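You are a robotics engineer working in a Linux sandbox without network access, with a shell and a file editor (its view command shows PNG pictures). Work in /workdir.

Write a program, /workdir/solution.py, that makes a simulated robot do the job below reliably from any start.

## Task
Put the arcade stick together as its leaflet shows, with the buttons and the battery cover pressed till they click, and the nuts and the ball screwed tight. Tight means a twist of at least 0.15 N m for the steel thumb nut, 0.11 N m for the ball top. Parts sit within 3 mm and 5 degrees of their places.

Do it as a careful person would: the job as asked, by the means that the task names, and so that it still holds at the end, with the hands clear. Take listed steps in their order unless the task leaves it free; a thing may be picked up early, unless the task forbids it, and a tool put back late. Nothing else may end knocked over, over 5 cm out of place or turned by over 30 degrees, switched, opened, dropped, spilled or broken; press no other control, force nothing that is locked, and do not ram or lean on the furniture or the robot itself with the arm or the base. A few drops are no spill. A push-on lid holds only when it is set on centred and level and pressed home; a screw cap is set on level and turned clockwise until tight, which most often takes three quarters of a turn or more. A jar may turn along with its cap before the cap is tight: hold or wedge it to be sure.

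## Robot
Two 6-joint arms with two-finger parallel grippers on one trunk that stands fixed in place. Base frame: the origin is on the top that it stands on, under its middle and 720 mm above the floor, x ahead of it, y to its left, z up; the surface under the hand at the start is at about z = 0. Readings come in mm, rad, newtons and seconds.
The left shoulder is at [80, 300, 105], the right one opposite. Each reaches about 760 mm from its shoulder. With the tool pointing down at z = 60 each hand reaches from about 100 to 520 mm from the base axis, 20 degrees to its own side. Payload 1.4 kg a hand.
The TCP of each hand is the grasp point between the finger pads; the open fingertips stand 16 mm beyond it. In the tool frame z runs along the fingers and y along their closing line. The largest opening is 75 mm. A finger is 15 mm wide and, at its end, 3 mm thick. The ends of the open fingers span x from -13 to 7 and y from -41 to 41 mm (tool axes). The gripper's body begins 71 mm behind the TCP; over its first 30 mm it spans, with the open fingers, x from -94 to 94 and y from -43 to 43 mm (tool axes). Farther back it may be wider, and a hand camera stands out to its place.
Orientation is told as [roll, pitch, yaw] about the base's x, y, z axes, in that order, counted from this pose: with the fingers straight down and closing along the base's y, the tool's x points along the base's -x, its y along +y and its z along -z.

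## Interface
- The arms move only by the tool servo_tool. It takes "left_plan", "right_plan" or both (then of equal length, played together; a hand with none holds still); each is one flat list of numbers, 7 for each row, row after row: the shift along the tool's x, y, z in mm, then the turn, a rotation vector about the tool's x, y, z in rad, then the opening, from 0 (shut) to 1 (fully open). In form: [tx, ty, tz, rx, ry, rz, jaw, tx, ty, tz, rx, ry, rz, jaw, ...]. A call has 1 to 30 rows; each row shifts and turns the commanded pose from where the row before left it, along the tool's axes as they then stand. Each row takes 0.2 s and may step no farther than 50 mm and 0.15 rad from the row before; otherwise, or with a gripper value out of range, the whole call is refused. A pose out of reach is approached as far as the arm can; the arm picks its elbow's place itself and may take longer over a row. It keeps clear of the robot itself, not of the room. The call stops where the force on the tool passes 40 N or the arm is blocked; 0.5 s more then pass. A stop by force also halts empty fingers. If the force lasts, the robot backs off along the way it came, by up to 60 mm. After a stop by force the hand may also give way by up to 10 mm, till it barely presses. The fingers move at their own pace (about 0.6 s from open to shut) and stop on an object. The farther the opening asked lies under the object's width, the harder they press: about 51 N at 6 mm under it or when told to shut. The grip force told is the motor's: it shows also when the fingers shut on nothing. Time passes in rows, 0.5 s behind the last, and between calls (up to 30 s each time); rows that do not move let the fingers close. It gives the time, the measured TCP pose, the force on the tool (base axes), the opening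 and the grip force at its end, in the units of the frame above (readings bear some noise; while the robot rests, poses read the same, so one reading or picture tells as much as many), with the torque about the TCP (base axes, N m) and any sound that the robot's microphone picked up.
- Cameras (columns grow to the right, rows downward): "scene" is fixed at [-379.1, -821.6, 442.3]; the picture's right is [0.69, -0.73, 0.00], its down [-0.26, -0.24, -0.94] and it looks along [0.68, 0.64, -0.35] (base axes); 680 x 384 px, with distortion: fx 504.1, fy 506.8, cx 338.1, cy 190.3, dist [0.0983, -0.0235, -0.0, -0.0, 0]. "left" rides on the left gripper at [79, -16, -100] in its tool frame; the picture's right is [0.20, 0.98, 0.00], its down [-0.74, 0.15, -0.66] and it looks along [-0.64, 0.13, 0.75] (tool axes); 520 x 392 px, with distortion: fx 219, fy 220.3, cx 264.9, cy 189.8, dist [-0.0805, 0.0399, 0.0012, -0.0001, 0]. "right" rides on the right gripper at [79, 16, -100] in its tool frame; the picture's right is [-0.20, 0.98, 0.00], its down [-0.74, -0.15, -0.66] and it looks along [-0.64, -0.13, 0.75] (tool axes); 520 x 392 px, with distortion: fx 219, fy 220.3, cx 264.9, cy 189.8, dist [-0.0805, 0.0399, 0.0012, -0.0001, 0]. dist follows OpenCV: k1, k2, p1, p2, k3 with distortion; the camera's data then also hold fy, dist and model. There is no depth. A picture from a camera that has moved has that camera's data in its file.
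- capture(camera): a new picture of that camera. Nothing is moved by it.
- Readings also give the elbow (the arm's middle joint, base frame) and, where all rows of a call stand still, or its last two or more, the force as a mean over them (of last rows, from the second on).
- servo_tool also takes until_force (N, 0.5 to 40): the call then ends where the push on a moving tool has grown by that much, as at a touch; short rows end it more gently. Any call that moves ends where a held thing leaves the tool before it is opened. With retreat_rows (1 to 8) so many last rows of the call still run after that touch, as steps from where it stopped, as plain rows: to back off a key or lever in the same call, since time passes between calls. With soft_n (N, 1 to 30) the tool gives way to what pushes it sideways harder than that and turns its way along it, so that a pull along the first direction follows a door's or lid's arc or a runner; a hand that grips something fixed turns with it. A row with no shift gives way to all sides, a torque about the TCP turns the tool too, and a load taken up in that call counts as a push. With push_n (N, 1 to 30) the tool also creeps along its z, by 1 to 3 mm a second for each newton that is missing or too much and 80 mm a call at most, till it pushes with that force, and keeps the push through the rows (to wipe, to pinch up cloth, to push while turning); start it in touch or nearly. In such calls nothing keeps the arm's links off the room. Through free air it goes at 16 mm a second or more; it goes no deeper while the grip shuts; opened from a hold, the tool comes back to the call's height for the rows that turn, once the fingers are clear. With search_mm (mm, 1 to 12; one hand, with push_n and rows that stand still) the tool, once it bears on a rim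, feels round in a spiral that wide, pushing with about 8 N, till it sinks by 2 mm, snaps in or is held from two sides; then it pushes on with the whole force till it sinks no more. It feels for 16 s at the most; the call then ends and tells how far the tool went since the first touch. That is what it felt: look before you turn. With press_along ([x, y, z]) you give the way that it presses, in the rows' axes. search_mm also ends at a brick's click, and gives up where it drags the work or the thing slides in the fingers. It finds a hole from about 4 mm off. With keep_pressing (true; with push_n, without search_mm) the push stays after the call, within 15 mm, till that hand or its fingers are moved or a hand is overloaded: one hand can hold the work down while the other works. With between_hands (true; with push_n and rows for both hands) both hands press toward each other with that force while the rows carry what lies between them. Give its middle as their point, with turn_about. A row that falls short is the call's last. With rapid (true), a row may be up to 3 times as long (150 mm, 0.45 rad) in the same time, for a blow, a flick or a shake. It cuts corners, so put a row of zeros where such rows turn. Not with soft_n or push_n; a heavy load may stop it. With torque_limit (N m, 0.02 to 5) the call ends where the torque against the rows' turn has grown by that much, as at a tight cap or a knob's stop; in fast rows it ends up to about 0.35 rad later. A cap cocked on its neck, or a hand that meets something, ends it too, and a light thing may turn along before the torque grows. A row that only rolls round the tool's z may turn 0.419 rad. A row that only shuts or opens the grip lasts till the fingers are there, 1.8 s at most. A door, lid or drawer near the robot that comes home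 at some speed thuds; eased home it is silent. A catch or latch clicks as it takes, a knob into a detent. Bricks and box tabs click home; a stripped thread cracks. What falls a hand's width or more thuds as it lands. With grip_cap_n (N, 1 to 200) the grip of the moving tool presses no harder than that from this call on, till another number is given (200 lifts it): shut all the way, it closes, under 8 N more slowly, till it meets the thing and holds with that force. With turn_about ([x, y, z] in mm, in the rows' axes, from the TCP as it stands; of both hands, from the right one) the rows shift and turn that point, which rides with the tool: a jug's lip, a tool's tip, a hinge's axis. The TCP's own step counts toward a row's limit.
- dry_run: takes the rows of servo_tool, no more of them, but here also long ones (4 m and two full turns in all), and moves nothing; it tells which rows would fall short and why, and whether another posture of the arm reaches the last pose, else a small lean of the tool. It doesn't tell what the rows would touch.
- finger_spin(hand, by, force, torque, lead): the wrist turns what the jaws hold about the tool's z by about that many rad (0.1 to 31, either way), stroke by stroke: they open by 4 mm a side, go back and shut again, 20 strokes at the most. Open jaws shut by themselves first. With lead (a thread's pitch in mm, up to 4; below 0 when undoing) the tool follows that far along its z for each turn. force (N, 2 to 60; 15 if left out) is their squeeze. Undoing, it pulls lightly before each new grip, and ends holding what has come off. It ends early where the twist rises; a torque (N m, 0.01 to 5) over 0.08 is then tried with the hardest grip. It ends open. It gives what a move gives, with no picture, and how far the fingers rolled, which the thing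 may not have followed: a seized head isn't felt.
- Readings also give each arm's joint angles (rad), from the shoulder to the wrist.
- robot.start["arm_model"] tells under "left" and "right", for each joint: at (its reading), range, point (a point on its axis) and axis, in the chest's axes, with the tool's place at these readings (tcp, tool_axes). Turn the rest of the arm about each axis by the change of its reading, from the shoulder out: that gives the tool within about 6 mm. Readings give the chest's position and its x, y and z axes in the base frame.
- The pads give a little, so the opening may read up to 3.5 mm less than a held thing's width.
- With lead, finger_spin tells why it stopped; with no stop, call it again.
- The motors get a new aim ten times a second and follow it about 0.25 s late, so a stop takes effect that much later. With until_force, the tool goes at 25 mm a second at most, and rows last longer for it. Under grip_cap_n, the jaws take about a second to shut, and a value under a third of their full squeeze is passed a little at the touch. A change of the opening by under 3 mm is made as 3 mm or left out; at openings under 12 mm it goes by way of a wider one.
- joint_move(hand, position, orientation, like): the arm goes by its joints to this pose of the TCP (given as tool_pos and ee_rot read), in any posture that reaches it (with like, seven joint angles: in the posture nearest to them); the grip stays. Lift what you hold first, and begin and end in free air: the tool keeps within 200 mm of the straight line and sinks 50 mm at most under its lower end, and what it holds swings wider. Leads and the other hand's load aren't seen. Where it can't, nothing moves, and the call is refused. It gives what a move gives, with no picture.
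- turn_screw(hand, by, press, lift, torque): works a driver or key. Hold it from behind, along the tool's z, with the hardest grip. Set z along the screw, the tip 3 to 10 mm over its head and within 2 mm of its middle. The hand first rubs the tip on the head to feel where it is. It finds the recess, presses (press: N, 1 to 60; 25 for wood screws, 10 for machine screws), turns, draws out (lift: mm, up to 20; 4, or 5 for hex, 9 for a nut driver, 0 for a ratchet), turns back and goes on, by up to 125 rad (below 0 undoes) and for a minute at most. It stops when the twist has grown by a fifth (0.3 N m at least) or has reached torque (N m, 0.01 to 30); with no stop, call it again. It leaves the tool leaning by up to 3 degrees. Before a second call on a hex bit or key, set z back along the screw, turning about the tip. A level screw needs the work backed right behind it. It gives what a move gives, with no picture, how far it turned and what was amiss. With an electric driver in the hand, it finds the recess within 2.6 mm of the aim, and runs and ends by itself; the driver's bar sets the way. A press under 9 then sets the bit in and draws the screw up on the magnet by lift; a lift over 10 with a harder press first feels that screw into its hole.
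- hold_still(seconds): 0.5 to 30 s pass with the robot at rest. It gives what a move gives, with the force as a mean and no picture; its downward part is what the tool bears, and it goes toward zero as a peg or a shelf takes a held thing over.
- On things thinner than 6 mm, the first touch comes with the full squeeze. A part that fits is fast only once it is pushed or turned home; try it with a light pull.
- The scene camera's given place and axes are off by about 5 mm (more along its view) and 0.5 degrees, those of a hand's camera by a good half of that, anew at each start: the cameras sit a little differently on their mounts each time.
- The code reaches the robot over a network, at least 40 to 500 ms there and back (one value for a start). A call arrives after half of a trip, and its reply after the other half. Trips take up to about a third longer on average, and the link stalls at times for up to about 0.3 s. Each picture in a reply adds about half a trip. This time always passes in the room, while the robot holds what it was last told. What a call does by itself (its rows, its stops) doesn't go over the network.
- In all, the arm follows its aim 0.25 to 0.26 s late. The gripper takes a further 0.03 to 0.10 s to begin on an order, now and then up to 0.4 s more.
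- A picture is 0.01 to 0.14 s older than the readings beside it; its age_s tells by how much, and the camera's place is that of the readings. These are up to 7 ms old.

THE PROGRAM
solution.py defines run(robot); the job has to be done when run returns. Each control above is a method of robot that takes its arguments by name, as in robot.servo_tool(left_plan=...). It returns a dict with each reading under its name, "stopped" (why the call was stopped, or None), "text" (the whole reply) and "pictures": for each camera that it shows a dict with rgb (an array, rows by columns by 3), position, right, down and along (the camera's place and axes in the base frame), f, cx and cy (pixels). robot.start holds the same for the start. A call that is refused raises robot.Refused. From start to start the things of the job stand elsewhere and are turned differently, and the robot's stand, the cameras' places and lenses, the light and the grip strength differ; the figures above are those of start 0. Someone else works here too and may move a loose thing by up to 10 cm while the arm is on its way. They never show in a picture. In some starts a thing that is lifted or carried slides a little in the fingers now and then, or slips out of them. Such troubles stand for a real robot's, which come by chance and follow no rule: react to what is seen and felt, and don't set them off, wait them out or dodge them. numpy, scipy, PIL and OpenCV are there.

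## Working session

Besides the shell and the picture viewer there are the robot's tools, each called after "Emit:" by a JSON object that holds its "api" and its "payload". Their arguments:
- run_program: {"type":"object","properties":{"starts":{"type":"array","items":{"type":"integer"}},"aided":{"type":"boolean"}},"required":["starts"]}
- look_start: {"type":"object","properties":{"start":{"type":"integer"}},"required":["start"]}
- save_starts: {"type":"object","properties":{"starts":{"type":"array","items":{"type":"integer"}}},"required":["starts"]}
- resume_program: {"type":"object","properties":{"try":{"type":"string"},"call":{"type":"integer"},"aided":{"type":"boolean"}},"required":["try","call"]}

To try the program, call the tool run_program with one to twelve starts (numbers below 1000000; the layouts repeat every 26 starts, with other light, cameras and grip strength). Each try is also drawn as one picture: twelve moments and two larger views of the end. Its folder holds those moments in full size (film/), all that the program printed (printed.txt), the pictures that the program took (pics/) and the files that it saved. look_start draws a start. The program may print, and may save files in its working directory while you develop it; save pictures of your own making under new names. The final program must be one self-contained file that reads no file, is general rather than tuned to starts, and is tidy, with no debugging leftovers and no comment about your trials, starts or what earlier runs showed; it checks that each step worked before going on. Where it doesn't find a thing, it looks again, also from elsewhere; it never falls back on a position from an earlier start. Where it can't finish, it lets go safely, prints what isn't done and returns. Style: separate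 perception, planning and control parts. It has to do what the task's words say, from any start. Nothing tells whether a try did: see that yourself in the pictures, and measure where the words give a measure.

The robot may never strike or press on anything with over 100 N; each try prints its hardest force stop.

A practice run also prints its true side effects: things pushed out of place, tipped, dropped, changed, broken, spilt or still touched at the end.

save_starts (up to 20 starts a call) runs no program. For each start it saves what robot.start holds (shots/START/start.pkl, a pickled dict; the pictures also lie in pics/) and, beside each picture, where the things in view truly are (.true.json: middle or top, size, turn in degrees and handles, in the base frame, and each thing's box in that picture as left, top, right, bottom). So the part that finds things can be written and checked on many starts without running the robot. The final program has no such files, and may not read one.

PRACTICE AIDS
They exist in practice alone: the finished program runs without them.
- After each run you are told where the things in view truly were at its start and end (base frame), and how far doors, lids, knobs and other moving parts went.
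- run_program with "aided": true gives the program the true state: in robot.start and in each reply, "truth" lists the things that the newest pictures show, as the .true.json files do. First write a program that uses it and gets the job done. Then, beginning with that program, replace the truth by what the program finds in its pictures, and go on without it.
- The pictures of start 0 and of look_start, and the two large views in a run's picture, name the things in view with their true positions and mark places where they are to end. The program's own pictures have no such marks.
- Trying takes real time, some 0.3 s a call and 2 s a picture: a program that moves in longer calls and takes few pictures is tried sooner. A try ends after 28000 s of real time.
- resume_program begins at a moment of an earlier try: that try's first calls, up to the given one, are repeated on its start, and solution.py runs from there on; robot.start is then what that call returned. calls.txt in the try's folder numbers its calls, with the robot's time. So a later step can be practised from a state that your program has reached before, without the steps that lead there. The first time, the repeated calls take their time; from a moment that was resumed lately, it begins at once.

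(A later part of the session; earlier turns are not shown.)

```bash
cd /workdir && cat src/00_head.py src/10_geometry.py src/20_kit.py
```

```text
"""Assemble the arcade stick with the right arm, in the order of its leaflet.

Lengths are in mm and angles in rad. A pose is a 4 x 4 matrix. The world frame is
the base frame, levelled so that z = 0 is the table. The file has five parts:
geometry, the kit, perception, planning and control, and the job that uses them.
"""
from collections import Counter
from contextlib import suppress
from dataclasses import dataclass
from functools import cache, cached_property, lru_cache
from itertools import islice, product

import cv2
import numpy as np
from scipy.ndimage import gaussian_filter1d
from scipy.optimize import least_squares
from scipy.spatial import ConvexHull
from scipy.spatial.transform import Rotation

DEG = np.pi / 180


class Trouble(Exception):
    """A step did not work out."""


# ======================================================================== geometry

def shift(x=0.0, y=0.0, z=0.0):
    pose = np.eye(4)
    pose[:3, 3] = x, y, z
    return pose


def turn(axis, angle):
    """Turn about x, y or z (0, 1, 2); an array of angles gives a stack of poses."""
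    cos, sin = np.cos(angle), np.sin(angle)
    i, j = (axis + 1) % 3, (axis + 2) % 3
    pose = np.zeros(np.shape(angle) + (4, 4)) + np.eye(4)
    pose[..., i, i] = pose[..., j, j] = cos
    pose[..., j, i], pose[..., i, j] = sin, -sin
    return pose


def nudge(step):
    """Pose of six numbers: a shift, then a rotation vector."""
    pose = shift(*step[:3])
    pose[:3, :3] = Rotation.from_rotvec(step[3:]).as_matrix()
    return pose


def step_of(pose):
    """The six numbers of a pose, or of each pose in a stack."""
    return np.concatenate([pose[..., :3, 3], Rotation.from_matrix(pose[..., :3, :3]).as_rotvec()], -1)


def inverse(pose):
    return np.linalg.inv(pose)


def carry(pose, points):
    return np.asarray(points, float) @ pose[:3, :3].T + pose[:3, 3]


def upright(x, y, z, yaw=0.0):
    return shift(x, y, z) @ turn(2, yaw)


def yaw_of(pose):
    return np.arctan2(pose[1, 0] - pose[0, 1], pose[0, 0] + pose[1, 1])


def tilt_of(pose):
    return np.arccos(np.clip(pose[2, 2], -1, 1))


def apart(pose, other):
    """The distance of two poses as seen from above."""
    return np.linalg.norm(pose[:2, 3] - other[:2, 3])


def wrap(angle, period=2 * np.pi):
    return (angle + period / 2) % period - period / 2


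def cross_matrix(v):
    return np.array([[0, -v[2], v[1]], [v[2], 0, -v[0]], [-v[1], v[0], 0]])


def adjoint(pose):
    """Maps a small step in the pose's own frame to the same motion in its parent's."""
    rot = pose[:3, :3]
    return np.block([[rot, cross_matrix(pose[:3, 3]) @ rot], [np.zeros((3, 3)), rot]])


def spread(mm, degrees):
    """Covariance of a step from its deviations (one number or three of each kind)."""
    return np.diag(np.r_[np.ones(3) * mm, np.ones(3) * degrees * DEG] ** 2)


def jacobian(function, at, delta=1e-5):
    base = function(at)
    return np.stack([(function(at + delta * e) - base) / delta for e in np.eye(len(at))], -1)


FINGERS_DOWN = np.diag([-1.0, 1.0, -1.0, 1.0])
ARM_FOOT = np.array([60.0, -300.0, 105.0])
FOOT_PLATE = np.array([45.0, 100.0])    # half its length and width
SHOULDER_OUT, UPPER_ARM, FOREARM, WRIST_DROP = 20.0, 264.0, (245.0, 60.0), 74.0
WRIST_TO_TCP = np.array([44.0, 0.0, 166.25])
JOINT_LOW = np.array([-2.583, -1.536, 0.035, -1.536, 0.035, -2.059])
JOINT_HIGH = np.array([3.019, 2.059, 3.054, 1.536, 3.107, 2.059])


def arm_frames(joints):
    """Frames of the shoulder, the elbow, the two wrist joints and the tool."""
    q = np.moveaxis(np.asarray(joints), -1, 0)
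    shoulder = shift(*ARM_FOOT) @ turn(2, q[0]) @ shift(SHOULDER_OUT) @ turn(1, q[1])
    elbow = shoulder @ shift(z=UPPER_ARM) @ turn(1, q[2] - np.pi / 2)
    pitch = elbow @ shift(FOREARM[0], 0, FOREARM[1]) @ turn(1, q[3] - np.pi / 2)
    wrist = pitch @ shift(z=-WRIST_DROP)
    tool = wrist @ turn(0, np.pi / 2 - q[4]) @ turn(2, -q[5]) @ FINGERS_DOWN @ shift(*WRIST_TO_TCP)
    return shoulder, elbow, pitch, wrist, tool


def tool_at(joints):
    return arm_frames(joints)[-1]


def joints_for(tool):
    """Elbow-up joint angles for a tool pose (or a stack); NaN where it is out of reach."""
    wrist = tool[..., :3, 3] - tool[..., :3, :3] @ WRIST_TO_TCP - ARM_FOOT
    swing = np.arctan2(wrist[..., 1], wrist[..., 0])
    m = turn(2, -swing) @ tool @ FINGERS_DOWN
    pitch = np.arctan2(m[..., 0, 2], m[..., 2, 2])
    side = -np.arcsin(np.clip(m[..., 1, 2], -1, 1))
    roll = np.arctan2(m[..., 1, 0], m[..., 1, 1])
    out = np.hypot(wrist[..., 0], wrist[..., 1]) - SHOULDER_OUT + WRIST_DROP * np.sin(pitch)
    up = wrist[..., 2] + WRIST_DROP * np.cos(pitch)
    forearm = np.hypot(*FOREARM)
    cos = (out ** 2 + up ** 2 - UPPER_ARM ** 2 - forearm ** 2) / (2 * UPPER_ARM * forearm)
    bend = np.arccos(np.where(np.abs(cos) < 1, cos, np.nan))
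    shoulder = np.arctan2(out, up) - np.arctan2(forearm * np.sin(bend), UPPER_ARM + forearm * np.cos(bend))
    elbow = bend + np.arctan2(FOREARM[1], FOREARM[0])
    return np.stack([swing, shoulder, elbow, pitch + np.pi - shoulder - elbow, np.pi / 2 - side, -roll], -1)


def joint_room(joints):
    """How far the nearest joint is from its limit; negative where the pose is out of reach."""
    return np.nan_to_num(np.minimum(joints - JOINT_LOW, JOINT_HIGH - joints).min(-1), nan=-1.0)


def all_round(count):
    """Directions spread evenly over the sphere."""
    up, swing = np.linspace(1, -1, count), np.arange(count) * np.pi * (3 - np.sqrt(5))
    return np.c_[np.sqrt(1 - up ** 2)[:, None] * np.c_[np.cos(swing), np.sin(swing)], up]


class Piece:
    """A convex solid, or a flat mark, given by its corner points.

    Its outline may not show at all, or may blend into the other pieces of the same thing.
    It may have a paint of its own."""

    def __init__(self, points, outlined=True, blends=False, paint=None):
        self.points = np.asarray(points, float)
        self.outlined, self.blends, self.paint = outlined, blends, paint
        self.flat = np.ptp(self.points[:, 2]) < 1e-6
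        self.centre = self.points.mean(0)
        self.radius = np.linalg.norm(self.points - self.centre, axis=1).max()
        if not self.flat:
            self.planes = np.unique(ConvexHull(self.points).equations.round(6), axis=0)

    def hides(self, eye, points, margin):
        """Which points cannot be seen from the eye, with the piece grown by the margin."""
        hidden = np.zeros(len(points), bool)
        if self.flat:
            return hidden
        rays, middle = points - eye, self.centre - eye
        aside = middle @ middle - (rays @ middle) ** 2 / np.einsum("ij,ij->i", rays, rays)
        near = aside < (self.radius + 2 * abs(margin)) ** 2
        if near.any():
            rate = self.planes[:, :3] @ rays[near].T + 1e-12
            cross = (margin - self.planes[:, :3] @ eye - self.planes[:, 3])[:, None] / rate
            enter, leave = np.where(rate < 0, cross, -np.inf).max(0), np.where(rate > 0, cross, np.inf).min(0)
            hidden[near] = (enter < leave) & (enter < 1) & (leave > 0)
        return hidden

    def distance(self, points):
        """A lower bound of each point's distance from the piece; negative inside."""
        return (self.planes[:, :3] @ points.T + self.planes[:, 3:]).max(0)

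    @cached_property
    def skin(self):
        """Points all over the piece's surface."""
        ways = all_round(int(20 + 4 * self.radius)) * np.ptp(self.points, axis=0)
        room = -self.planes[:, :3] @ self.centre - self.planes[:, 3]
        return self.centre + ways / (ways @ self.planes[:, :3].T / room).max(1)[:, None]

    @cached_property
    def lid(self):
        """Points on the piece's top, a few mm apart."""
        top = self.points[:, 2].max()
        rim = self.points[self.points[:, 2] > top - 0.35 * np.ptp(self.points[:, 2])]
        low, high = rim.min(0), rim.max(0)
        grid = np.stack(np.meshgrid(*(np.linspace(low[i], high[i], int((high[i] - low[i]) / 6) + 2) for i in (0, 1)),
                                    top - 0.01), -1).reshape(-1, 3)
        return np.vstack([rim[::1 + len(rim) // 40], grid[self.distance(grid) < 0.5]])


def lathe(profile, at=(0.0, 0.0), sides=48, **looks):
    """A piece turned about a vertical axis, from (radius, height) pairs."""
    angles = np.arange(sides) * 2 * np.pi / sides
    return Piece([(at[0] + r * np.cos(a), at[1] + r * np.sin(a), z) for r, z in profile for a in angles], **looks)


def block(half_x, half_y, heights, at=(0.0, 0.0), corner=0.0, **looks):
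    """A box, or with one height a flat rectangle, whose upright edges may be rounded."""
    arc = np.linspace(0, np.pi / 2, 5 if corner else 1)
    return Piece([(at[0] + sx * (half_x - corner + corner * np.cos(a)),
                   at[1] + sy * (half_y - corner + corner * np.sin(a)), z)
                  for z in heights for sx in (-1, 1) for sy in (-1, 1) for a in arc], **looks)


# ========================================================================= the kit
# The case's frame lies in the middle of its top: x to the player's right, y away from them.
# A part's frame lies in the middle of its foot.

CASE_TOP = 46.0
CASE_HALF = (134.7, 87.8)
RINGS = {"green": (100, 8), "yellow": (52, 10), "red": (4, 2),
         "purple": (96, -46), "orange": (48, -44), "blue": (0, -52)}
SMALL_HOLES = ((62, 63), (106, 63))
BAY, WELL = (-14, 59), (-88, -8)
STUDS = ((-88, -52), (-88, 36))
STUD_TOP = 19.0

CASE_BODY = block(*CASE_HALF, (-CASE_TOP, 0), outlined=False)
CASE_STUDS = [lathe([(3, 0), (3, STUD_TOP)], at, outlined=False, sides=12) for at in STUDS]
CASE_MARKS = [block(*CASE_HALF, (0,)), block(27.55, 15.45, (0,), BAY), block(22.75, 22.75, (0,), WELL),
              *(lathe([(radius, 0)], at) for at in RINGS.values() for radius in (20.7, 15.2)),
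              *(lathe([(11.6, 0)], at) for at in SMALL_HOLES)]

# A paint is a hue and its leeway in degrees, and ranges of saturation and brightness.
PAINTS = {"red": (3, 10, (0.45, 1), (0.12, 1)), "orange": (24, 6.5, (0.78, 1), (0.38, 1)),
          "yellow": (53, 7.5, (0.7, 1), (0.3, 1)), "green": (115, 28, (0.35, 1), (0.15, 1)),
          "blue": (210, 16, (0.38, 1), (0.25, 1)), "purple": (285, 30, (0.28, 1), (0.18, 1)),
          "teal": (171, 16, (0.35, 1), (0.15, 1)), "white": (0, 180, (0, 0.34), (0.48, 1)),
          "steel": (0, 180, (0, 0.42), (0.3, 1)), "grey": (0, 180, (0, 0.36), (0.17, 0.75)),
          "black": (0, 180, (0, 0.5), (0, 0.45)), "wood": (37, 9, (0.42, 0.92), (0.13, 1))}


@dataclass(eq=False)
class Kind:
    """What a sort of part looks like, and where the fingers take it."""
    name: str
    pieces: list
    paint: str
    face: Piece             # a flat patch that shows the paint from wherever it is seen
    grip_widths: tuple      # across its y, and for a box also across its x
    grip_height: float      # of the pads' hold, above the foot
    grip_depth: float       # how far the fingertips reach beyond that hold
    period: float = 0.0     # the turn after which it looks the same; 0 if it is round

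    def __post_init__(self):
        self.solids = [piece for piece in self.pieces if not piece.flat]
        corners = np.vstack([piece.points for piece in self.solids])
        self.height = corners[:, 2].max()
        self.radius = np.hypot(*corners[:, :2].T).max()
        self.rise = self.height - self.grip_height + self.grip_depth    # how far it reaches up between the fingers

    def skew(self, grasp):
        """How far a box is from lying square between the fingers, for a pose of the tool in its frame."""
        angle = abs(wrap(np.arctan2(grasp[0, 1], grasp[1, 1]), np.pi / 2))
        return angle if len(self.grip_widths) > 1 and angle > 10 * DEG else 0.0

    def width(self, grasp):
        """Between the fingers."""
        skew = self.skew(grasp)
        return self.grip_widths[0 if abs(grasp[1, 1]) > 0.7 else -1] / np.cos(skew) + 14 * np.tan(skew)

    def opening(self, grasp):
        """That the fingers come down with."""
        return min(self.width(grasp) + 12, FULL_OPENING)

    def leeway(self, grasp):
        """How far from its middle a box can be taken, as a shift in its frame."""
        across = int(abs(grasp[1, 1]) > 0.7)
        length, width = self.grip_widths[across], self.grip_widths[1 - across]
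        return np.eye(2)[1 - across] * max(0.0, (length - width * np.tan(self.skew(grasp))) / 2 - 6)

    def awkward(self, grasp):
        """Whether a grip is askew, far off the middle, or leans so far that the camera cannot place the part."""
        return (self.skew(grasp) > 0 or np.hypot(*carry(grasp, [0, 0, FINGER_TIP])[:2]) > 8
                or tilt_of(grasp @ FINGERS_DOWN) > 20 * DEG)


def button(colour, radius):
    pieces = [lathe([(radius - 3.2, 0), (radius - 3.2, 16)], outlined=False, paint="black"),
              lathe([(radius, 16), (radius, 19)]),
              lathe([(radius - 4, 19), (radius - 4, 27), (radius - 5, 28)], blends=True)]
    return Kind(f"{colour} button", pieces, colour, lathe([(radius - 1, 22)]), (2 * radius - 8,), 25.5, 3.5)


BUTTONS = {"white": button("white", 14), **{colour: button(colour, 17) for colour in RINGS}}
BATTERY = Kind("battery pack", [block(27, 15, (0, 32)), block(12.8, 5.5, (32,))], "teal", block(27, 15, (24,)), (30, 54), 29, 3.5, np.pi)
COVER = Kind("battery cover", [block(30.8, 18.8, (0.5, 13.7), corner=2), block(27.6, 15.6, (0.5,))], "grey", block(30.7, 19, (11,)),
             (38, 61.4), 8.5, 5.5, np.pi)
JOYSTICK = Kind("joystick unit",
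                [block(22, 22, (0, 22), paint="black"), block(25.9, 58, (22, 29.8)), block(25.9, 58, (29.8,)),
                 lathe([(4.5, 29.8), (4.5, 66.8)], sides=16), lathe([(3, 66.8), (3, 75.3)], sides=16),
                 lathe([(3.4, 29.8)], (0, 44), sides=16), lathe([(3.4, 29.8)], (0, -44), sides=16)],
                "steel", block(25.9, 58, (29.8,)), (9,), 52, 12, np.pi)
NUT = Kind("thumb nut", [lathe([(11.5, 0), (11.5, 9)]), lathe([(11.5, 9)]), lathe([(2.9, 9)], sides=16)],
           "steel", lathe([(11.5, 9)]), (23,), 5, 3.5)
SLEEVE = Kind("shaft sleeve", [lathe([(8.7, 0), (8.7, 32.6)]), lathe([(5.1, 32.6)])], "red", lathe([(8.7, 16)]),
              (17.4,), 23, 9)
WASHER = Kind("dust washer", [lathe([(20.7, 0), (20.7, 3)]), lathe([(13.5, 3), (13.5, 10.8)], blends=True),
                              lathe([(9.6, 10.8)])], "black", lathe([(21, 4)]), (26.5,), 8.2, 3)
BALL = Kind("ball top", [lathe([(17 * np.cos(a), 15 + 17 * np.sin(a)) for a in np.linspace(-1.08, 1.5, 14)], sides=32),
                         lathe([(3.2, 0)], sides=16)],
            "red", lathe([(17, 15)]), (34,), 15, 8)


@dataclass(eq=False)
class Step:
    """One part's way into the case. Heights are those of its foot above the case's top."""
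    kind: Kind
    place: tuple
    entry: float            # where it first can meet anything
    inside: float           # it cannot get so low unless it has found its way in
    seat: float
    clicks: bool = False
    turns: float = 0.0      # the length of its thread


LEAFLET = [Step(BATTERY, BAY, 0, -5, -24), Step(COVER, BAY, 9, 5.5, 0, clicks=True),
           *(Step(BUTTONS["white"], at, 0, -5, -16, clicks=True) for at in SMALL_HOLES),
           *(Step(BUTTONS[colour], at, 0, -5, -16, clicks=True) for colour, at in RINGS.items()),
           Step(JOYSTICK, WELL, 0, -8, -22),
           *(Step(NUT, at, STUD_TOP, 15.5, 8, turns=6) for at in STUDS),
           Step(SLEEVE, WELL, 54, 40, 8), Step(WASHER, WELL, 41, 35, 8), Step(BALL, WELL, 54, 50.5, 44, turns=3)]

# A finger's cross sections: z, near and far x, and the inner and outer y at each of the two.
FINGER_SECTIONS = ((11.75, 6.4, -5.6, 0.0, 0.0, 2.4, 1.8), (-16.3, 7.8, -28.2, 0.2, 0.35, 6.4, 3.0),
                   (-52.0, 8.0, -61.3, 3.0, 5.6, 21.1, 18.0), (-71.0, 8.0, -94.0, 3.0, 5.6, 22.0, 22.0))
FINGER_TIP, FULL_OPENING = 13.3, 75.0
HAND_BODY = block(52, 50, (-101, -70), (-42, 0), outlined=False)
CAMERA_MOUNT = block(45, 20, (-125, -84), (50, 12))
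WRIST = lathe([(60, -210), (60, -101)], (-44, 0), sides=12)


def finger(side, width=0.0):
    corners = [[(x, side * (width / 2 + y), z) for x, y in ((near, inner), (near, outer), (far, inner_far),
                                                            (far, outer_far))]
               for z, near, far, inner, inner_far, outer, outer_far in FINGER_SECTIONS]
    return [Piece(corners[i] + corners[i + 1], outlined=i < 2) for i in range(len(corners) - 1)]


FINGERS = {side: finger(side) for side in (-1, 1)}


def hand_pieces(width):
    """The hand's pieces and their poses in the tool's frame."""
    return [(HAND_BODY, np.eye(4))] + [(piece, shift(y=side * width / 2))
                                       for side, pieces in FINGERS.items() for piece in pieces]
```

```bash
cd /workdir && cat src/30_outline.py src/32_calibration.py
```

```text
# ====================================================================== perception

@dataclass
class Fit:
    pose: np.ndarray            # of the thing, in the camera's frame
    information: np.ndarray     # what the edges alone say about a step of that pose
    measured: np.ndarray        # the step to where the edges alone would put it
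    seen: int                   # outline points in view
    support: float              # the share of them that lie on an edge


class Picture:
    """One picture with its lens, and the fitting of known outlines to its edges."""
    CAP = 9.0

    def __init__(self, data):
        self.rgb = np.asarray(data["rgb"])
        self.size = np.array(self.rgb.shape[1::-1])
        self.focal = np.array([data["f"], data.get("fy", data["f"])], float)
        self.middle = np.array([data["cx"], data["cy"]], float)
        self.dist = np.array(data.get("dist", np.zeros(5)), float)

    @cached_property
    def _paint_bits(self):
        smooth = cv2.GaussianBlur(self.rgb.astype(np.float32), (0, 0), 0.7) / 255
        h, s, v = cv2.split(cv2.cvtColor(smooth, cv2.COLOR_RGB2HSV))
        return sum(np.uint16(1 << i) * ((180 - np.abs(np.abs(h - hue) - 180) <= leeway)
                                        & (s >= saturation[0]) & (s <= saturation[1])
                                        & (v >= brightness[0]) & (v <= brightness[1] + 1e-3))
                   for i, (hue, leeway, saturation, brightness) in enumerate(PAINTS.values()))

    def painted(self, paint):
        """Which pixels show a paint: 255 where they do, else 0."""
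        return np.uint8(255) * (self._paint_bits & (1 << list(PAINTS).index(paint)) > 0)

    @lru_cache(maxsize=4)
    def _edge_maps(self):
        """The picture as brightness and two colour contrasts, and their slopes by column and by row."""
        red, green, blue = cv2.split(self.rgb.astype(np.float32))
        channels = cv2.merge([(red + green + blue) / 3, red - green, (red + green) / 2 - blue])
        smooth = cv2.GaussianBlur(channels, (0, 0), 0.8)
        return channels, [cv2.Sobel(smooth, cv2.CV_32F, dx, 1 - dx) / 8 for dx in (1, 0)]

    def pixels(self, points):
        """Where points of the camera's frame show."""
        depth = np.maximum(points[..., 2], 1.0)
        x, y = points[..., 0] / depth, points[..., 1] / depth
        k1, k2, p1, p2, k3 = self.dist
        r2 = np.minimum(x * x + y * y, 4.0)
        gain = 1 + r2 * (k1 + r2 * (k2 + r2 * k3))
        bent = np.stack([x * gain + 2 * p1 * x * y + p2 * (r2 + 2 * x * x),
                         y * gain + p1 * (r2 + 2 * y * y) + 2 * p2 * x * y], -1)
        return bent * self.focal + self.middle

    def rays(self, pixels):
        plain = (np.asarray(pixels, float).reshape(-1, 1, 2) - self.middle) / self.focal
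        stop = (cv2.TERM_CRITERIA_COUNT, 20, 0)
        flat = cv2.undistortPointsIter(plain, np.eye(3), self.dist, None, None, stop).reshape(-1, 2)
        return np.c_[flat, np.ones(len(flat))]

    def shows(self, pixels, border=4):
        return ((pixels >= border) & (pixels <= self.size - 1 - border)).all(-1)

    @staticmethod
    def sample(image, pixels, how=cv2.INTER_LINEAR):
        pixels = np.ascontiguousarray(pixels, np.float32)
        return cv2.remap(image, pixels, None, how, borderMode=cv2.BORDER_REPLICATE)

    def _rim(self, piece, pose):
        """Points on the piece's outline that are in the picture, about 2.5 pixels apart, and the way it runs."""
        seen = carry(pose, piece.points)
        flat = piece.points[:, :2] if piece.flat else 100 * seen[:, :2] / np.maximum(seen[:, 2:], 5.0)
        corners = piece.points[cv2.convexHull(flat.astype(np.float32), returnPoints=False).ravel()]
        sides = np.roll(corners, -1, 0) - corners
        lengths = np.linalg.norm(sides, axis=1) + 1e-9
        ends = np.cumsum(lengths)
        marks = np.arange(0.1, ends[-1], 0.25 + ends[-1] / 2500)
        i = np.searchsorted(ends, marks)
        ways = sides[i] / lengths[i, None]
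        points = corners[i] + (marks - ends[i] + lengths[i])[:, None] * ways
        seen = carry(pose, points)
        pixels = self.pixels(seen)
        shown = self.shows(pixels) & (seen[:, 2] > 15)
        run = np.cumsum(shown * np.minimum(np.linalg.norm(pixels - np.roll(pixels, 1, 0), axis=1), 2.5))
        chosen = np.diff(run // np.clip(2.5, run[-1] / 260, run[-1] / 12 + 1e-3), prepend=0) > 0
        return points[chosen], ways[chosen]

    def outline(self, pieces, pose, blockers=(), keep=None):
        """The visible outline points in the thing's frame, their pixels and outward normals.

        Blockers are (piece, its pose in the camera's frame, margin)."""
        eye = inverse(pose)[:3, 3]
        points, ways = [], []
        for piece in pieces:
            if piece.outlined:
                rim, way = self._rim(piece, pose)
                free = np.ones(len(rim), bool) if keep is None else keep(rim)
                for other in pieces:
                    if other is not piece:
                        free &= ~other.hides(eye, 2 * rim - eye if piece.blends else rim, -0.15)
                points.append(rim[free])
                ways.append(way[free])
        points, ways = np.vstack(points), np.vstack(ways)
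        seen = carry(pose, points)
        free = ~self.hidden(seen, blockers)
        points, ways, seen = points[free], ways[free], seen[free]
        pixels = self.pixels(seen)
        tangent = self.pixels(carry(pose, points + 0.05 * ways)) - pixels
        tangent /= np.linalg.norm(tangent, axis=1)[:, None] + 1e-12
        return points, pixels, tangent[:, ::-1] * [1, -1]

    @staticmethod
    def hidden(points, blockers):
        hidden = np.zeros(len(points), bool)
        for piece, pose, margin in blockers:
            back = inverse(pose)
            hidden |= piece.hides(back[:3, 3], carry(back, points), margin)
        return hidden

    def edge_strength(self, pixels, normals):
        """Capped contrast across an outline; pixels may hold several trial outlines."""
        by_x, by_y = (self.sample(slope, pixels) for slope in self._edge_maps()[1])
        across = np.linalg.norm(by_x * normals[..., :1] + by_y * normals[..., 1:], axis=-1)
        along = np.linalg.norm(by_y * normals[..., :1] - by_x * normals[..., 1:], axis=-1)
        return np.clip(across - 0.5 * along, 0, self.CAP).mean(-1) / self.CAP

    def _best_slide(self, pixels, normals, reach):
        """The shift in the picture that lays an outline best on edges."""
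        steps = np.arange(-np.ceil(reach), np.ceil(reach) + 1)
        slides = np.stack(np.meshgrid(steps, steps), -1).reshape(-1, 2)
        few = slice(None, None, max(1, len(pixels) // 120))
        score = self.edge_strength(pixels[few] + slides[:, None], normals[few])
        return slides[np.argmax(score * (1 - 0.15 * (slides ** 2).sum(1) / reach ** 2))]

    def _edge_offsets(self, pixels, normals, reach):
        """How far the nearest clear edge lies along each normal, and its contrast."""
        steps = np.arange(-reach - 2, reach + 2.01, 0.25)
        line = pixels[:, None] + steps[:, None] * normals[:, None]
        aside = normals[:, None, ::-1] * [1, -1]
        profile = sum(self.sample(self._edge_maps()[0], line + k * aside, cv2.INTER_CUBIC) for k in (-1, 0, 1)) / 3
        slope = 4 * np.linalg.norm(gaussian_filter1d(profile, 2.2, axis=1, order=1), axis=2)
        peak = (slope[:, 1:-1] >= slope[:, :-2]) & (slope[:, 1:-1] > slope[:, 2:]) & (np.abs(steps[1:-1]) <= reach)
        merit = peak * np.sqrt(slope[:, 1:-1]) * np.exp(-0.5 * (steps[1:-1] / reach) ** 2)
        row, best = np.arange(len(pixels)), merit.argmax(1) + 1
        before, top, after = (slope[row, best + k] for k in (-1, 0, 1))
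        offset = steps[best] + 0.125 * (before - after) / np.minimum(before - 2 * top + after, -1e-6)
        return np.clip(offset, -reach, reach), top * peak.any(1)

    def fit(self, pieces, pose, covariance, blockers=(), reach=3.0, keep=None):
        """Moves a thing's pose, as far as its covariance allows, till its outline lies on edges."""
        prior, guess = np.linalg.inv(covariance), pose
        stages = ([None] if reach > 3 else []) + [3.0, 2.0, 1.5, 1.5]
        for window in stages:
            points, pixels, normals = self.outline(pieces, pose, blockers, keep)
            if len(points) < 10:
                return Fit(guess, np.zeros((6, 6)), np.zeros(6), len(points), 0.0)
            if window is None:
                offsets, trust = normals @ self._best_slide(pixels, normals, reach), np.ones(len(points))
            else:
                offsets, contrast = self._edge_offsets(pixels, normals, window)
                trust = np.clip((contrast - 2.0) / 8.0, 0, 1)
            rates = jacobian(lambda s: (self.pixels(carry(pose @ nudge(s), points)) * normals).sum(1), np.zeros(6))
            strayed, step = step_of(inverse(guess) @ pose), np.zeros(6)
            noise = 0.6 * max(1.0, np.sqrt(len(points) / 60))
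            for width in (2.0, 1.0, 0.5, 0.5) if window else (50.0,):
                weight = trust / (1 + ((offsets - rates @ step) / (width * (window or 2.0) / 2)) ** 2) / noise ** 2
                information, pull = rates.T @ (weight[:, None] * rates), rates.T @ (weight * offsets)
                step = np.linalg.solve(information + prior, pull - prior @ strayed)
            pose = pose @ nudge(step)
        measured = np.linalg.solve(information + 1e-4 * prior, pull - information @ step)
        on_edge = (np.abs(offsets - rates @ step) < 0.8) & (trust > 0.1)
        return Fit(pose, information, measured, len(points), on_edge.mean())


@dataclass
class Stance:
    """The arm as it reads: joint angles, which way each was last driven, and the opening."""
    joints: np.ndarray
    drive: np.ndarray
    width: float


@dataclass
class Shot:
    """A picture, and how the arm stood and what it held when it was taken."""
    picture: Picture
    stance: Stance
    held: object = None


class Calibration:
    """Learns, from views of the case, where the hand and its camera truly are.

    The unknowns are the joints' zero offsets, their sag and play, the camera's seat on the
    hand, the height and lean of the stand, and each place where the case has stood."""
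    OFFSET, SAG, PLAY, SEAT, STAND = slice(0, 6), slice(6, 9), slice(9, 15), slice(15, 21), slice(21, 24)
    MEAN = np.r_[np.zeros(6), np.array([0.5, 0.15, 0.95, -0.15, -0.03, 0, -0.03, -0.1, -0.05]) * DEG, np.zeros(9)]
    DEVIATION = np.r_[np.array([0.6, 0.6, 0.6, 3, 3, 3, 0.3, 0.2, 0.3, 0.04, 0.02, 0.02, 0.03, 0.04, 0.03]) * DEG,
                      np.full(3, 3.0), np.full(3, 0.35 * DEG), 4.0, 0.7 * DEG, 0.7 * DEG]
    TOOL_NOISE = spread(0.3, 0.1)

    def __init__(self, nominal_seat):
        self.nominal_seat = nominal_seat
        self.values, self.mean, self.deviation = self.MEAN.copy(), self.MEAN.copy(), self.DEVIATION.copy()
        self.covariance = np.diag(self.deviation ** 2)
        self.views, self.finger_views = [], []

    @property
    def knows_case(self):
        return len(self.values) > len(self.MEAN)

    def _pick(self, values):
        return self.values if values is None else values

    def _stand(self, values):
        height, roll, pitch = values[self.STAND]
        return shift(*ARM_FOOT) @ shift(z=height) @ turn(0, roll) @ turn(1, pitch) @ shift(*-ARM_FOOT)

    def _joint_errors(self, joints, values):
        *links, tool = arm_frames(joints)
        load = (tool @ shift(-30, 0, -130))[..., :2, 3]
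        outward = np.stack([np.cos(joints[..., 0]), np.sin(joints[..., 0])], -1)
        errors = np.zeros_like(joints) + values[self.OFFSET]
        for i, link in enumerate(links[:3]):
            errors[..., i + 1] += values[self.SAG][i] * ((load - link[..., :2, 3]) * outward).sum(-1) / 300
        return errors

    def tool(self, joints, drive=0.0, values=None):
        """The true pose of the tool for joint readings."""
        values = self._pick(values)
        return self._stand(values) @ tool_at(joints + self._joint_errors(joints, values) + drive * values[self.PLAY])

    def joints(self, tool):
        """The joint readings that put the tool truly at a pose."""
        true = joints_for(inverse(self._stand(self.values)) @ tool)
        return true - self._joint_errors(true - self.values[self.OFFSET], self.values)

    def seat(self, values=None):
        """The camera's pose in the tool's frame."""
        return nudge(self._pick(values)[self.SEAT]) @ self.nominal_seat

    def camera(self, stance, values=None):
        return self.tool(stance.joints, stance.drive, values) @ self.seat(values)

    def case(self, values=None, first=-3):
        x, y, yaw = self._pick(values)[first:][:3]
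        return upright(x, y, CASE_TOP, yaw)

    def _in_view(self, stance, place):
        def seen(values):
            return inverse(self.camera(stance, values)) @ place(values)
        pose = seen(self.values)
        rates = jacobian(lambda values: step_of(inverse(pose) @ seen(values)), self.values)
        return pose, rates @ self.covariance @ rates.T + self._noise(pose)

    def case_in_view(self, stance):
        """The case's pose in the camera's frame, and the covariance of a step of it."""
        return self._in_view(stance, self.case)

    def view_noise(self, stance, pose):
        """The covariance with which a pose of the world is known in the camera's frame."""
        return self._in_view(stance, lambda values: pose)[1]

    def _noise(self, case_seen):
        to_case = adjoint(inverse(self.seat() @ case_seen))
        return to_case @ self.TOOL_NOISE @ to_case.T

    def add_case_place(self, pose):
        """The case is seen for the first time, or has been moved."""
        place = [pose[0, 3], pose[1, 3], yaw_of(pose)]
        self.values, self.mean = np.r_[self.values, place], np.r_[self.mean, place]
        self.deviation = np.r_[self.deviation, 40.0, 40.0, 0.3]
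        self.solve()

    @staticmethod
    def _whitener(information, noise):
        weights, axes = np.linalg.eigh(np.linalg.solve(np.eye(6) + information @ noise, information))
        return np.sqrt(np.maximum(weights, 0))[:, None] * axes.T

    def add_view(self, stance, fit):
        pose = fit.pose @ nudge(fit.measured)
        self.views.append((stance.joints, stance.drive, inverse(pose),
                           self._whitener(fit.information, self._noise(pose)), len(self.values) - 3))
        self.solve()

    def add_finger_view(self, fit):
        pose = fit.pose @ nudge(fit.measured)
        self.finger_views.append((inverse(pose), self._whitener(fit.information, spread(0.15, 0.1))))
        self.solve()

    def _misfits(self, values):
        misfits = [whiten @ step_of(back @ inverse(self.seat(values))) for back, whiten in self.finger_views]
        if self.views:
            joints, drives, backs, whiteners, firsts = (np.array(column) for column in zip(*self.views))
            cases = {first: self.case(values, first) for first in set(firsts)}
            seen = inverse(self.tool(joints, drives, values) @ self.seat(values)) @ [cases[i] for i in firsts]
            misfits += list((whiteners @ step_of(backs @ seen)[..., None])[..., 0])
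        return np.reshape(misfits, (-1, 6))

    def solve(self):
        for _ in range(3):
            misfits = self._misfits(self.values)
            weight = np.repeat(1 / (1 + (misfits ** 2).sum(1) / 30), 6)
            rates = jacobian(self._misfits, self.values).reshape(-1, len(self.values))
            self.covariance = np.linalg.inv(rates.T @ (weight[:, None] * rates) + np.diag(self.deviation ** -2.0))
            step = self.covariance @ (rates.T @ (weight * misfits.ravel())
                                      + (self.values - self.mean) / self.deviation ** 2)
            self.values = self.values - step
            if np.abs(step / self.deviation).max() < 0.05:
                break


def pose_of(position, rotation):
    pose = shift(*position)
    pose[:3, :3] = rotation.as_matrix()
    return pose


def read_tool(reply):
    return pose_of(reply["right_tool_pos"], Rotation.from_euler("xyz", reply["right_ee_rot"])) @ FINGERS_DOWN


def read_camera(data):
    return pose_of(data["position"], Rotation.from_matrix(np.array([data["right"], data["down"], data["along"]]).T))


def read_joints(reply):
    """The joint angles, sharpened by the reading of the tool's pose."""
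    joints = np.delete(np.array(reply["right_joint angles"], float), 2)
    back, scale = inverse(read_tool(reply)), np.r_[np.full(3, 0.1), np.full(3, 5e-4)]

    def misfit(q):
        return np.r_[step_of(back @ tool_at(q)) / scale, (q - joints) / 5e-4]
    return joints - np.linalg.lstsq(jacobian(misfit, joints), misfit(joints), rcond=None)[0]
```

```bash
cd /workdir && cat src/34_finder.py src/35_fallen.py src/36_scene.py
```

```text
CELL = 3.0
CELLS = np.stack(np.meshgrid(np.arange(0, 700, CELL), np.arange(-680, 260, CELL), indexing="ij"), -1)


@dataclass(eq=False)
class Thing:
    """A part and its pose: in the world, in the case's frame if mounted, in the tool's if held."""
    kind: Kind
    pose: np.ndarray
    score: float = 1.0

    def solids(self, frame=np.eye(4)):
        return [(piece, frame @ self.pose) for piece in self.kind.solids]

    def covers(self, other):
        """Whether the middle of another thing lies within this one, or nearly."""
        x, y, _ = carry(inverse(self.pose), other.pose[:3, 3])
        return (np.abs([x, y]) < np.abs(self.kind.face.points[:, :2]).max(0) + 8).all()


class View:
    """A picture with the camera's place in the world and the solids known to be in its way."""

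    def __init__(self, picture, camera, solids):
        self.picture, self.camera, self.back = picture, camera, inverse(camera)
        self.blockers = [(piece, self.back @ pose, 1.2) for piece, pose in solids]
        self._plane = None, None, None

    def behind(self, solids):
        """The same view with more solids in its way."""
        view = View(self.picture, self.camera, solids)
        view.blockers += self.blockers
        return view

    def sight(self, points):
        """The pixels of world points, and how well each is seen (0 if not at all)."""
        seen = carry(self.back, points)
        pixels, distance = self.picture.pixels(seen), np.linalg.norm(seen, axis=1)
        clear = self.picture.shows(pixels, 2) & (seen[:, 2] > 0.45 * distance) & (distance < 520)
        clear[clear] = ~self.picture.hidden(seen[clear], self.blockers)
        return pixels, clear * (200 / np.maximum(distance, 150)) ** 3

    def from_above(self, paint, height):
        """Where a paint shows on a level plane, cell by cell, and how well each cell is seen."""
        if height != self._plane[0]:
            pixels, weight = self.sight(np.c_[CELLS.reshape(-1, 2), np.full(CELLS.size // 2, height)])
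            self._plane = height, np.float32(pixels).reshape(CELLS.shape), np.float32(weight).reshape(CELLS.shape[:2])
        _, pixels, weight = self._plane
        return self.picture.sample(self.picture.painted(paint), pixels) / np.float32(255), weight

    def fit(self, pieces, pose, covariance, reach, keep=None):
        """Fits an outline; both poses are in the world."""
        blockers = [blocker for blocker in self.blockers if blocker[0] not in pieces]
        fit = self.picture.fit(pieces, self.back @ pose, covariance, blockers, reach, keep)
        fit.pose = self.camera @ fit.pose
        return fit

    def fit_standing(self, kind, pose, covariance, reach):
        """Fits a part that stands on the table; the foot of a grey one melts into its shadow, and is left out."""
        return self.fit(kind.pieces, pose, covariance, reach, lambda rim: (rim[:, 2] > 1) | (kind.paint != "grey"))


def face_stencils(face, yaw):
    """The cells inside a face and those in a band round it."""
    steps = np.arange(-np.ceil(face.radius / CELL) - 4, np.ceil(face.radius / CELL) + 5) * CELL
    cells = np.stack(np.meshgrid(steps, steps, indexing="ij"), -1) @ turn(2, yaw)[:2, :2]
    sides = ConvexHull(face.points[:, :2]).equations
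    outside = (cells @ sides[:, :2].T + sides[:, 2]).max(-1)
    return (outside < -1).astype(np.float32), ((outside > 4) & (outside < 11)).astype(np.float32)


def paint_share(views, paint, height):
    """The share of the views that show a paint in each cell, and whether the cell is seen."""
    layers = [view.from_above(paint, height) for view in views]
    total = sum(weight for _, weight in layers)
    seen = np.minimum(total / 0.1, 1)
    return seen * sum(shown * weight for shown, weight in layers) / (total + 1e-6), seen


def likely_places(kind, views):
    """Places where the kind's paint fills its face, with table and not that paint round it; best first."""
    share, seen = paint_share(views, kind.paint, kind.face.centre[2])
    wood, _ = paint_share(views, "wood", kind.face.centre[2])

    def means(stencil, *layers):
        total = cv2.filter2D(seen, -1, stencil) + 0.1 * stencil.sum()
        return [cv2.filter2D(layer, -1, stencil) / total for layer in layers]

    def likeness(inside, band):
        (filled,), (spilled, table) = means(inside, share), means(band, share, wood)
        return filled * (1 - spilled) * (0.6 + 0.4 * table)
    yaws = np.arange(0, kind.period, 12 * DEG) if kind.period else np.zeros(1)
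    scores = np.array([likeness(*face_stencils(kind.face, yaw)) for yaw in yaws])
    best = scores.max(0)
    peaks = np.argwhere((best == cv2.dilate(best, np.ones((9, 9)))) & (best > 0.2))
    return sorted((Thing(kind, upright(*CELLS[i, j], 0, yaws[scores[:, i, j].argmax()]), best[i, j]) for i, j in peaks),
                  key=lambda thing: -thing.score)


def upright_spread(kind, mm, degrees, height=0.5):
    """Covariance of a part that stands upright, its place known so well."""
    return spread([mm, mm, height], [0.1, 0.1, degrees if kind.period else 0.01])


def examine(thing, views, least=0.01, share=0.0):
    """Fits a thing that stands on the table to its best views and scores it.

    Gives None if no view shows it at least that well, and such a share of it."""
    kind, pose = thing.kind, thing.pose
    probes = np.vstack([kind.face.points[::max(1, len(kind.face.points) // 8)], [0, 0, kind.height]])
    sights = [view.sight(carry(pose, probes))[1] for view in views]
    shown = np.mean(np.array(sights) > 0, 1)
    merits = np.mean(sights, 1) * shown ** 2 * (shown >= share)
    best = [i for i in np.argsort(-merits)[:4] if merits[i] > max(0.15 * merits.max(), least)]
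    if not best:
        return None
    for mm, degrees, reach in ((4.0, 6.0, 7.0), (1.0, 1.5, 2.0)):
        fits = [views[i].fit_standing(kind, pose, upright_spread(kind, mm, degrees), reach) for i in best]
        weights = [merits[i] * fit.support ** 4 + 1e-9 for i, fit in zip(best, fits)]
        step = np.average([step_of(inverse(pose) @ fit.pose) for fit in fits], 0, weights)
        pose = pose @ upright(*step[:2], 0, step[5])
    return Thing(kind, pose, np.average([fit.support for fit in fits], weights=[fit.seen + 1e-9 for fit in fits]))


def ring_pattern(view):
    """The case's rough pose from its coloured rings, with the rings' middles in its frame and in the world."""
    layers = {colour: view.from_above(colour, CASE_TOP + 2) for colour in RINGS}
    glows = {colour: np.sqrt(cv2.GaussianBlur(shown * (weight > 0), (0, 0), 12 / CELL))
             for colour, (shown, weight) in layers.items()}
    best = 0.0, np.eye(4)
    for yaw in np.arange(0, 360, 4) * DEG:
        score = sum(np.roll(glows[colour], -np.round(turn(2, yaw)[:2, :2] @ at / CELL).astype(int), (0, 1))
                    for colour, at in RINGS.items())
        if score.max() > best[0]:
            best = score.max(), upright(*CELLS.reshape(-1, 2)[score.argmax()], CASE_TOP, yaw)
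    known, found = [], []
    for colour, (shown, weight) in layers.items():
        distance = np.linalg.norm(CELLS - carry(best[1], [*RINGS[colour], 0])[:2], axis=-1)
        ring = shown * (distance < 32)
        if (weight[distance < 22] > 0).all() and ring.sum() * CELL ** 2 > 300:
            known.append([*RINGS[colour], 0])
            found.append([*np.average(CELLS.reshape(-1, 2), 0, ring.ravel()), CASE_TOP + 2])
    return best[1], np.array(known, float), np.array(found)


def traces(kind, views, floor):
    """Patches of the kind's paint on a level floor, as things whose score tells how clear they are."""
    share, _ = paint_share(views, kind.paint, floor + 2)
    glow = cv2.GaussianBlur(share, (0, 0), 9 / CELL) - cv2.GaussianBlur(share, (0, 0), 36 / CELL)
    peaks = np.argwhere((glow == cv2.dilate(glow, np.ones((15, 15)))) & (glow > 0.06))
    return [Thing(kind, shift(*CELLS[i, j], floor), glow[i, j]) for i, j in peaks]


class Sighting:
    """Finds the pose of a part that may lie any way up, from several views of it."""
    VIEW_NOISE = spread(0.5, 0.5)

    def __init__(self, kind, views):
        self.kind, self.views = kind, views
        self.skin = np.vstack([piece.skin for piece in kind.solids])
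        self.dark = np.concatenate([np.full(len(piece.skin), piece.paint is not None) for piece in kind.solids])
        self.middle = shift(z=kind.height / 2)
        self.gaps = [cv2.merge([cv2.distanceTransform(~view.picture.painted(paint), cv2.DIST_L2, 5)
                                for paint in (kind.paint, "black")]) for view in views]

    def _shown(self, view, pose):
        """Which points of the part's skin a view shows."""
        eye = carry(inverse(pose), view.camera[:3, 3])
        hidden = np.any([piece.hides(eye, self.skin, -0.15) for piece in self.kind.solids], 0)
        return ~hidden & (view.sight(carry(pose, self.skin))[1] > 0)

    def _misses(self, pose, shown):
        """By how many pixels each of these points lies beside its paint."""
        misses = [np.zeros(0)]
        for view, gaps, which in zip(self.views, self.gaps, shown):
            if which.any():
                pixels = view.picture.pixels(carry(view.back @ pose, self.skin[which]))
                misses.append(np.choose(self.dark[which], view.picture.sample(gaps, pixels[None])[0].T))
        return np.concatenate(misses)

    def onto_paint(self, pose):
        """Moves a pose till the part lies within its paints in all views."""
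        scale = np.r_[np.ones(3), np.full(3, 1 / self.kind.radius)]
        for _ in range(4):
            shown = [self._shown(view, pose) for view in self.views]

            def moved(step):
                return pose @ self.middle @ nudge(step * scale) @ inverse(self.middle)

            def misfit(step):
                return np.r_[self._misses(moved(step), shown), 0.1 * step]
            pose = moved(least_squares(misfit, np.zeros(6), lambda step: jacobian(misfit, step, 0.4), loss="soft_l1",
                                       x_scale=10.0, max_nfev=6).x)
        return pose

    def onto_edges(self, pose):
        covariance = adjoint(self.middle) @ spread(2.0, 8.0) @ adjoint(self.middle).T
        for view in self.views * 2:
            covariance = covariance + self.VIEW_NOISE
            fit = view.fit(self.kind.pieces, pose, covariance, 3.0)
            pose, covariance = fit.pose, np.linalg.inv(np.linalg.inv(covariance) + fit.information)
        return pose

    def on_paint(self, pose):
        return self._misses(pose, [self._shown(view, pose) for view in self.views]) < 1.5

    def judge(self, pose):
        fits = [view.fit(self.kind.pieces, pose, 2 * self.VIEW_NOISE, 2.0) for view in self.views]
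        seen, held = sum(fit.seen for fit in fits), sum(fit.seen * fit.support for fit in fits)
        paint = self.on_paint(pose)
        return seen, held / (seen + 1e-9), len(paint), paint.sum() / (len(paint) + 1e-9)

    def starts(self, place):
        turns = Rotation.create_group("O" if self.kind.period else "T").as_rotvec()
        return [place @ nudge(np.r_[0, 0, 15, spin]) @ inverse(self.middle) for spin in turns]


class Scene:
    """What the hand's camera has shown of the case, the parts and the rest of the table."""
    FAIR_FIT, GOOD_FIT = 0.62, 0.73
    CASE_SHIFT = spread([1.5, 1.5, 0.01], [0.01, 0.01, 0.5])

    def __init__(self, calibration):
        self.calibration = calibration
        self.loose, self.mounted = [], []
        self.clutter, self.bare = np.zeros((0, 3)), []

    def fixtures(self, case):
        """The solids that stand on the case, with their poses in the world."""
        return [(stud, case) for stud in CASE_STUDS] + [solid for thing in self.mounted for solid in thing.solids(case)]

    def standing(self, but=None):
        """The solids of the case, of what is on it and of the loose parts, with their poses in the world."""
        case = self.calibration.case()
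        loose = [solid for thing in self.loose if thing is not but for solid in thing.solids()]
        return [(CASE_BODY, case)] + self.fixtures(case) + loose

    def view(self, shot, solids=None):
        """A shot's view, hidden by the hand and the given solids, or else by the case with what is on it."""
        if solids is None:
            solids = [(CASE_BODY, self.calibration.case())] + self.fixtures(self.calibration.case())
        tool = self.calibration.tool(shot.stance.joints, shot.stance.drive)
        hand = [(piece, tool @ pose) for piece, pose in hand_pieces(shot.stance.width)]
        held = shot.held.solids(tool) if shot.held else []
        return View(shot.picture, tool @ self.calibration.seat(), [*hand, *held, *solids])

    # ------------------------------------------------------------------ the hand and the case

    def see_fingers(self, shot):
        """Learns the camera's seat on the hand from the outline of the empty fingers."""
        def clear(points):
            x, y, z = points.T
            apart_from_other = (shot.stance.width > 10) | (np.abs(y) > 1.2 + 0.12 * np.maximum(0, -z - 5)) & (x > 0)
            return (np.abs(z - FINGER_SECTIONS[1][0]) > 0.2) & (z > -50) & (x > -32) & apart_from_other
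        calibration = self.calibration
        covariance = calibration.covariance[calibration.SEAT, calibration.SEAT] + calibration.TOOL_NOISE
        fit = shot.picture.fit(finger(-1, shot.stance.width) + finger(1, shot.stance.width),
                               inverse(calibration.seat()), covariance, (), 6.0, clear)
        if fit.support > 0.5:
            calibration.add_finger_view(fit)

    def _fit_case(self, shot, seen, covariance, reach):
        """Fits the case's marks, from and to a pose in the camera's frame."""
        view = self.view(shot, ())
        blockers = view.blockers + [(piece, pose, 1.0) for piece, pose in self.fixtures(seen)]
        return shot.picture.fit(CASE_MARKS, seen, covariance, blockers, reach)

    def _case_by_rings(self, shot):
        """Fits the case with no regard to where it last stood; None if too few rings show."""
        view = self.view(shot, ())
        rough, known, found = ring_pattern(view)
        if len(known) < 3:
            return None
        pixels, guess = shot.picture.pixels(carry(view.back, found)), view.back @ rough
        covariance = self.calibration.view_noise(shot.stance, rough) + spread([20, 20, 0.01], [0.01, 0.01, 10])
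        prior = np.linalg.cholesky(np.linalg.inv(covariance)).T

        def misfit(step):
            return np.r_[(shot.picture.pixels(carry(guess @ nudge(step), known)) - pixels).ravel(), prior @ step]
        seen = guess @ nudge(least_squares(misfit, np.zeros(6), loss="soft_l1", x_scale="jac").x)
        for reach in (8.0, 3.0):
            fit = self._fit_case(shot, seen, covariance, reach)
            seen = fit.pose
        return fit if fit.seen > 100 and fit.support > 0.6 else None

    def see_case(self, shot):
        """Learns from the case in a picture; gives its pose as seen from there, or None if it is not seen."""
        calibration, fit = self.calibration, None
        if calibration.knows_case:
            expected, covariance = calibration.case_in_view(shot.stance)
            fit = self._fit_case(shot, expected, covariance + self.CASE_SHIFT, 8.0)
            if fit.seen < 40:
                return None
        if fit is None or fit.support < 0.6:
            fit = self._case_by_rings(shot)
            if fit is None:
                return None
        if calibration.knows_case:
            moved = step_of(inverse(expected) @ fit.pose)[[0, 1, 5]]
            leeway = 3 * np.sqrt(np.diag(covariance))[[0, 1, 5]] + [1.5, 1.5, 0.6 * DEG]
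        if not calibration.knows_case or (np.abs(moved) > leeway).any():
            calibration.add_case_place(calibration.camera(shot.stance) @ fit.pose)
        calibration.add_view(shot.stance, fit)
        return calibration.camera(shot.stance) @ fit.pose

    # ------------------------------------------------------------------ loose parts

    def among_others(self, thing, views):
        """The views, hidden also by the loose parts round a thing."""
        others = [solid for other in self.loose if other is not thing and apart(other.pose, thing.pose) < 120
                  for solid in other.solids()]
        return [view.behind(others) for view in views]

    def vacant(self, place):
        """Whether a part may lie at a place: on the arm's side of the table, and not within anything known."""
        spot = place.pose[:2, 3]
        in_clutter = np.linalg.norm(self.clutter[:, :2] - spot, axis=1).min(initial=np.inf) < 8
        return (-600 < spot[1] < 170 and np.linalg.norm(spot - ARM_FOOT[:2]) < 600 and not in_clutter
                and (np.abs(spot - ARM_FOOT[:2]) > FOOT_PLATE).any()
                and not any(thing.covers(place) for thing in self.loose))

    def candidates(self, kind, views):
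        """What shows whole and might be a part of a kind that stands on the table; the likeliest first."""
        places = filter(self.vacant, likely_places(kind, views))
        return filter(None, (examine(place, self.among_others(place, views), share=0.85) for place in places))

    def take_stock(self, shots, kinds):
        """Checks the known parts that show, and looks for the missing ones; of look-alikes the best fit wins."""
        views = [self.view(shot) for shot in shots]
        for thing in list(self.loose):
            again = examine(thing, self.among_others(thing, views), 0.2)
            if again and again.score > self.FAIR_FIT:
                thing.pose = again.pose
            elif again and again.score < 0.5:
                self.loose.remove(thing)
        missing = Counter(kinds) - Counter(thing.kind for thing in self.loose)
        found = [thing for kind, count in missing.items() for thing in islice(self.candidates(kind, views), count + 4)]
        for thing in sorted(found, key=lambda thing: -thing.score):
            if thing.score > self.GOOD_FIT and missing[thing.kind] and self.vacant(thing):
                missing[thing.kind] -= 1
                self.loose.append(thing)

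    def map_clutter(self, shots):
        """Notes bare patches of the table, and takes what hides a wide one for a slope that rises away from the arm."""
        layers = [self.view(shot, self.standing()).from_above("wood", 0.0) for shot in shots]
        seen = sum(weight for _, weight in layers) > 0
        bare = np.any([shown * weight > 0.04 for shown, weight in layers], 0)
        roomy = cv2.blur(bare.astype(np.float32), (21, 21)) > 0.97
        self.bare = list(CELLS[::8, ::8][roomy[::8, ::8]])
        own_foot = (np.abs(CELLS - ARM_FOOT[:2]) < FOOT_PLATE + 35).all(-1)
        covered = cv2.morphologyEx((seen & ~bare & ~own_foot).astype(np.uint8), cv2.MORPH_CLOSE, np.ones((3, 3)))
        covered = cv2.morphologyEx(covered, cv2.MORPH_OPEN, np.ones((15, 15)))
        height = np.zeros(covered.shape)
        for i in range(1, len(height)):
            height[i] = covered[i] * (height[i - 1] + 2.1 * CELL)
        cells, height = CELLS[::2, ::4].reshape(-1, 2), height[::2, ::4].ravel()
        self.clutter = np.vstack([np.c_[cells, np.full(len(cells), z)][height >= z] for z in np.arange(5, 260, 15.0)])

    # ------------------------------------------------------------------ the part in the hand

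    def see_grasped(self, shot, thing):
        """The part in the tool's frame, from a picture in which it is gripped and still stands on the table."""
        fit = self.view(shot).fit_standing(thing.kind, thing.pose, upright_spread(thing.kind, 2.0, 2.0, 0.2), 4.0)
        tool = self.calibration.tool(shot.stance.joints, shot.stance.drive)
        return Thing(thing.kind, inverse(tool) @ fit.pose, fit.support)

    def see_held(self, shot):
        """The held part again. It may have sunk in the fingers or, less likely, have swung in them."""
        held, tool = shot.held, self.calibration.tool(shot.stance.joints, shot.stance.drive)
        view, to_part = self.view(shot, ()), adjoint(inverse(held.pose))

        def fitted(covariance, reach, doubt):
            pose = tool @ held.pose
            for window in (reach, 2.0):
                fit = view.fit(held.kind.pieces, pose, covariance, window)
                pose = fit.pose
            return Thing(held.kind, inverse(tool) @ pose, fit.support - doubt)
        best = max(fitted(spread([0.1, 0.1, 1.0], 0.1), 2.5, 0.0), fitted(spread([0.1, 0.1, 5.0], 0.1), 12.0, 0.1),
                   fitted(to_part @ spread([2.0, 0.3, 4.0], [0.5, 5.0, 0.5]) @ to_part.T, 16.0, 0.2),
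                   key=lambda thing: thing.score)
        return best if best.score > 0.68 and np.linalg.norm((best.pose - held.pose)[:3, 3]) > 1.0 else held

    def see_mounted(self, shot, case, thing, mm):
        """A part on the case, fitted to a picture that shows the case at the given pose."""
        view = self.view(shot, [(CASE_BODY, case @ shift(z=-1.0))] + self.fixtures(case))
        fit = view.fit(thing.kind.pieces, case @ thing.pose, upright_spread(thing.kind, mm, mm, 0.1), 3.0)
        return Thing(thing.kind, inverse(case) @ fit.pose, fit.support)
```

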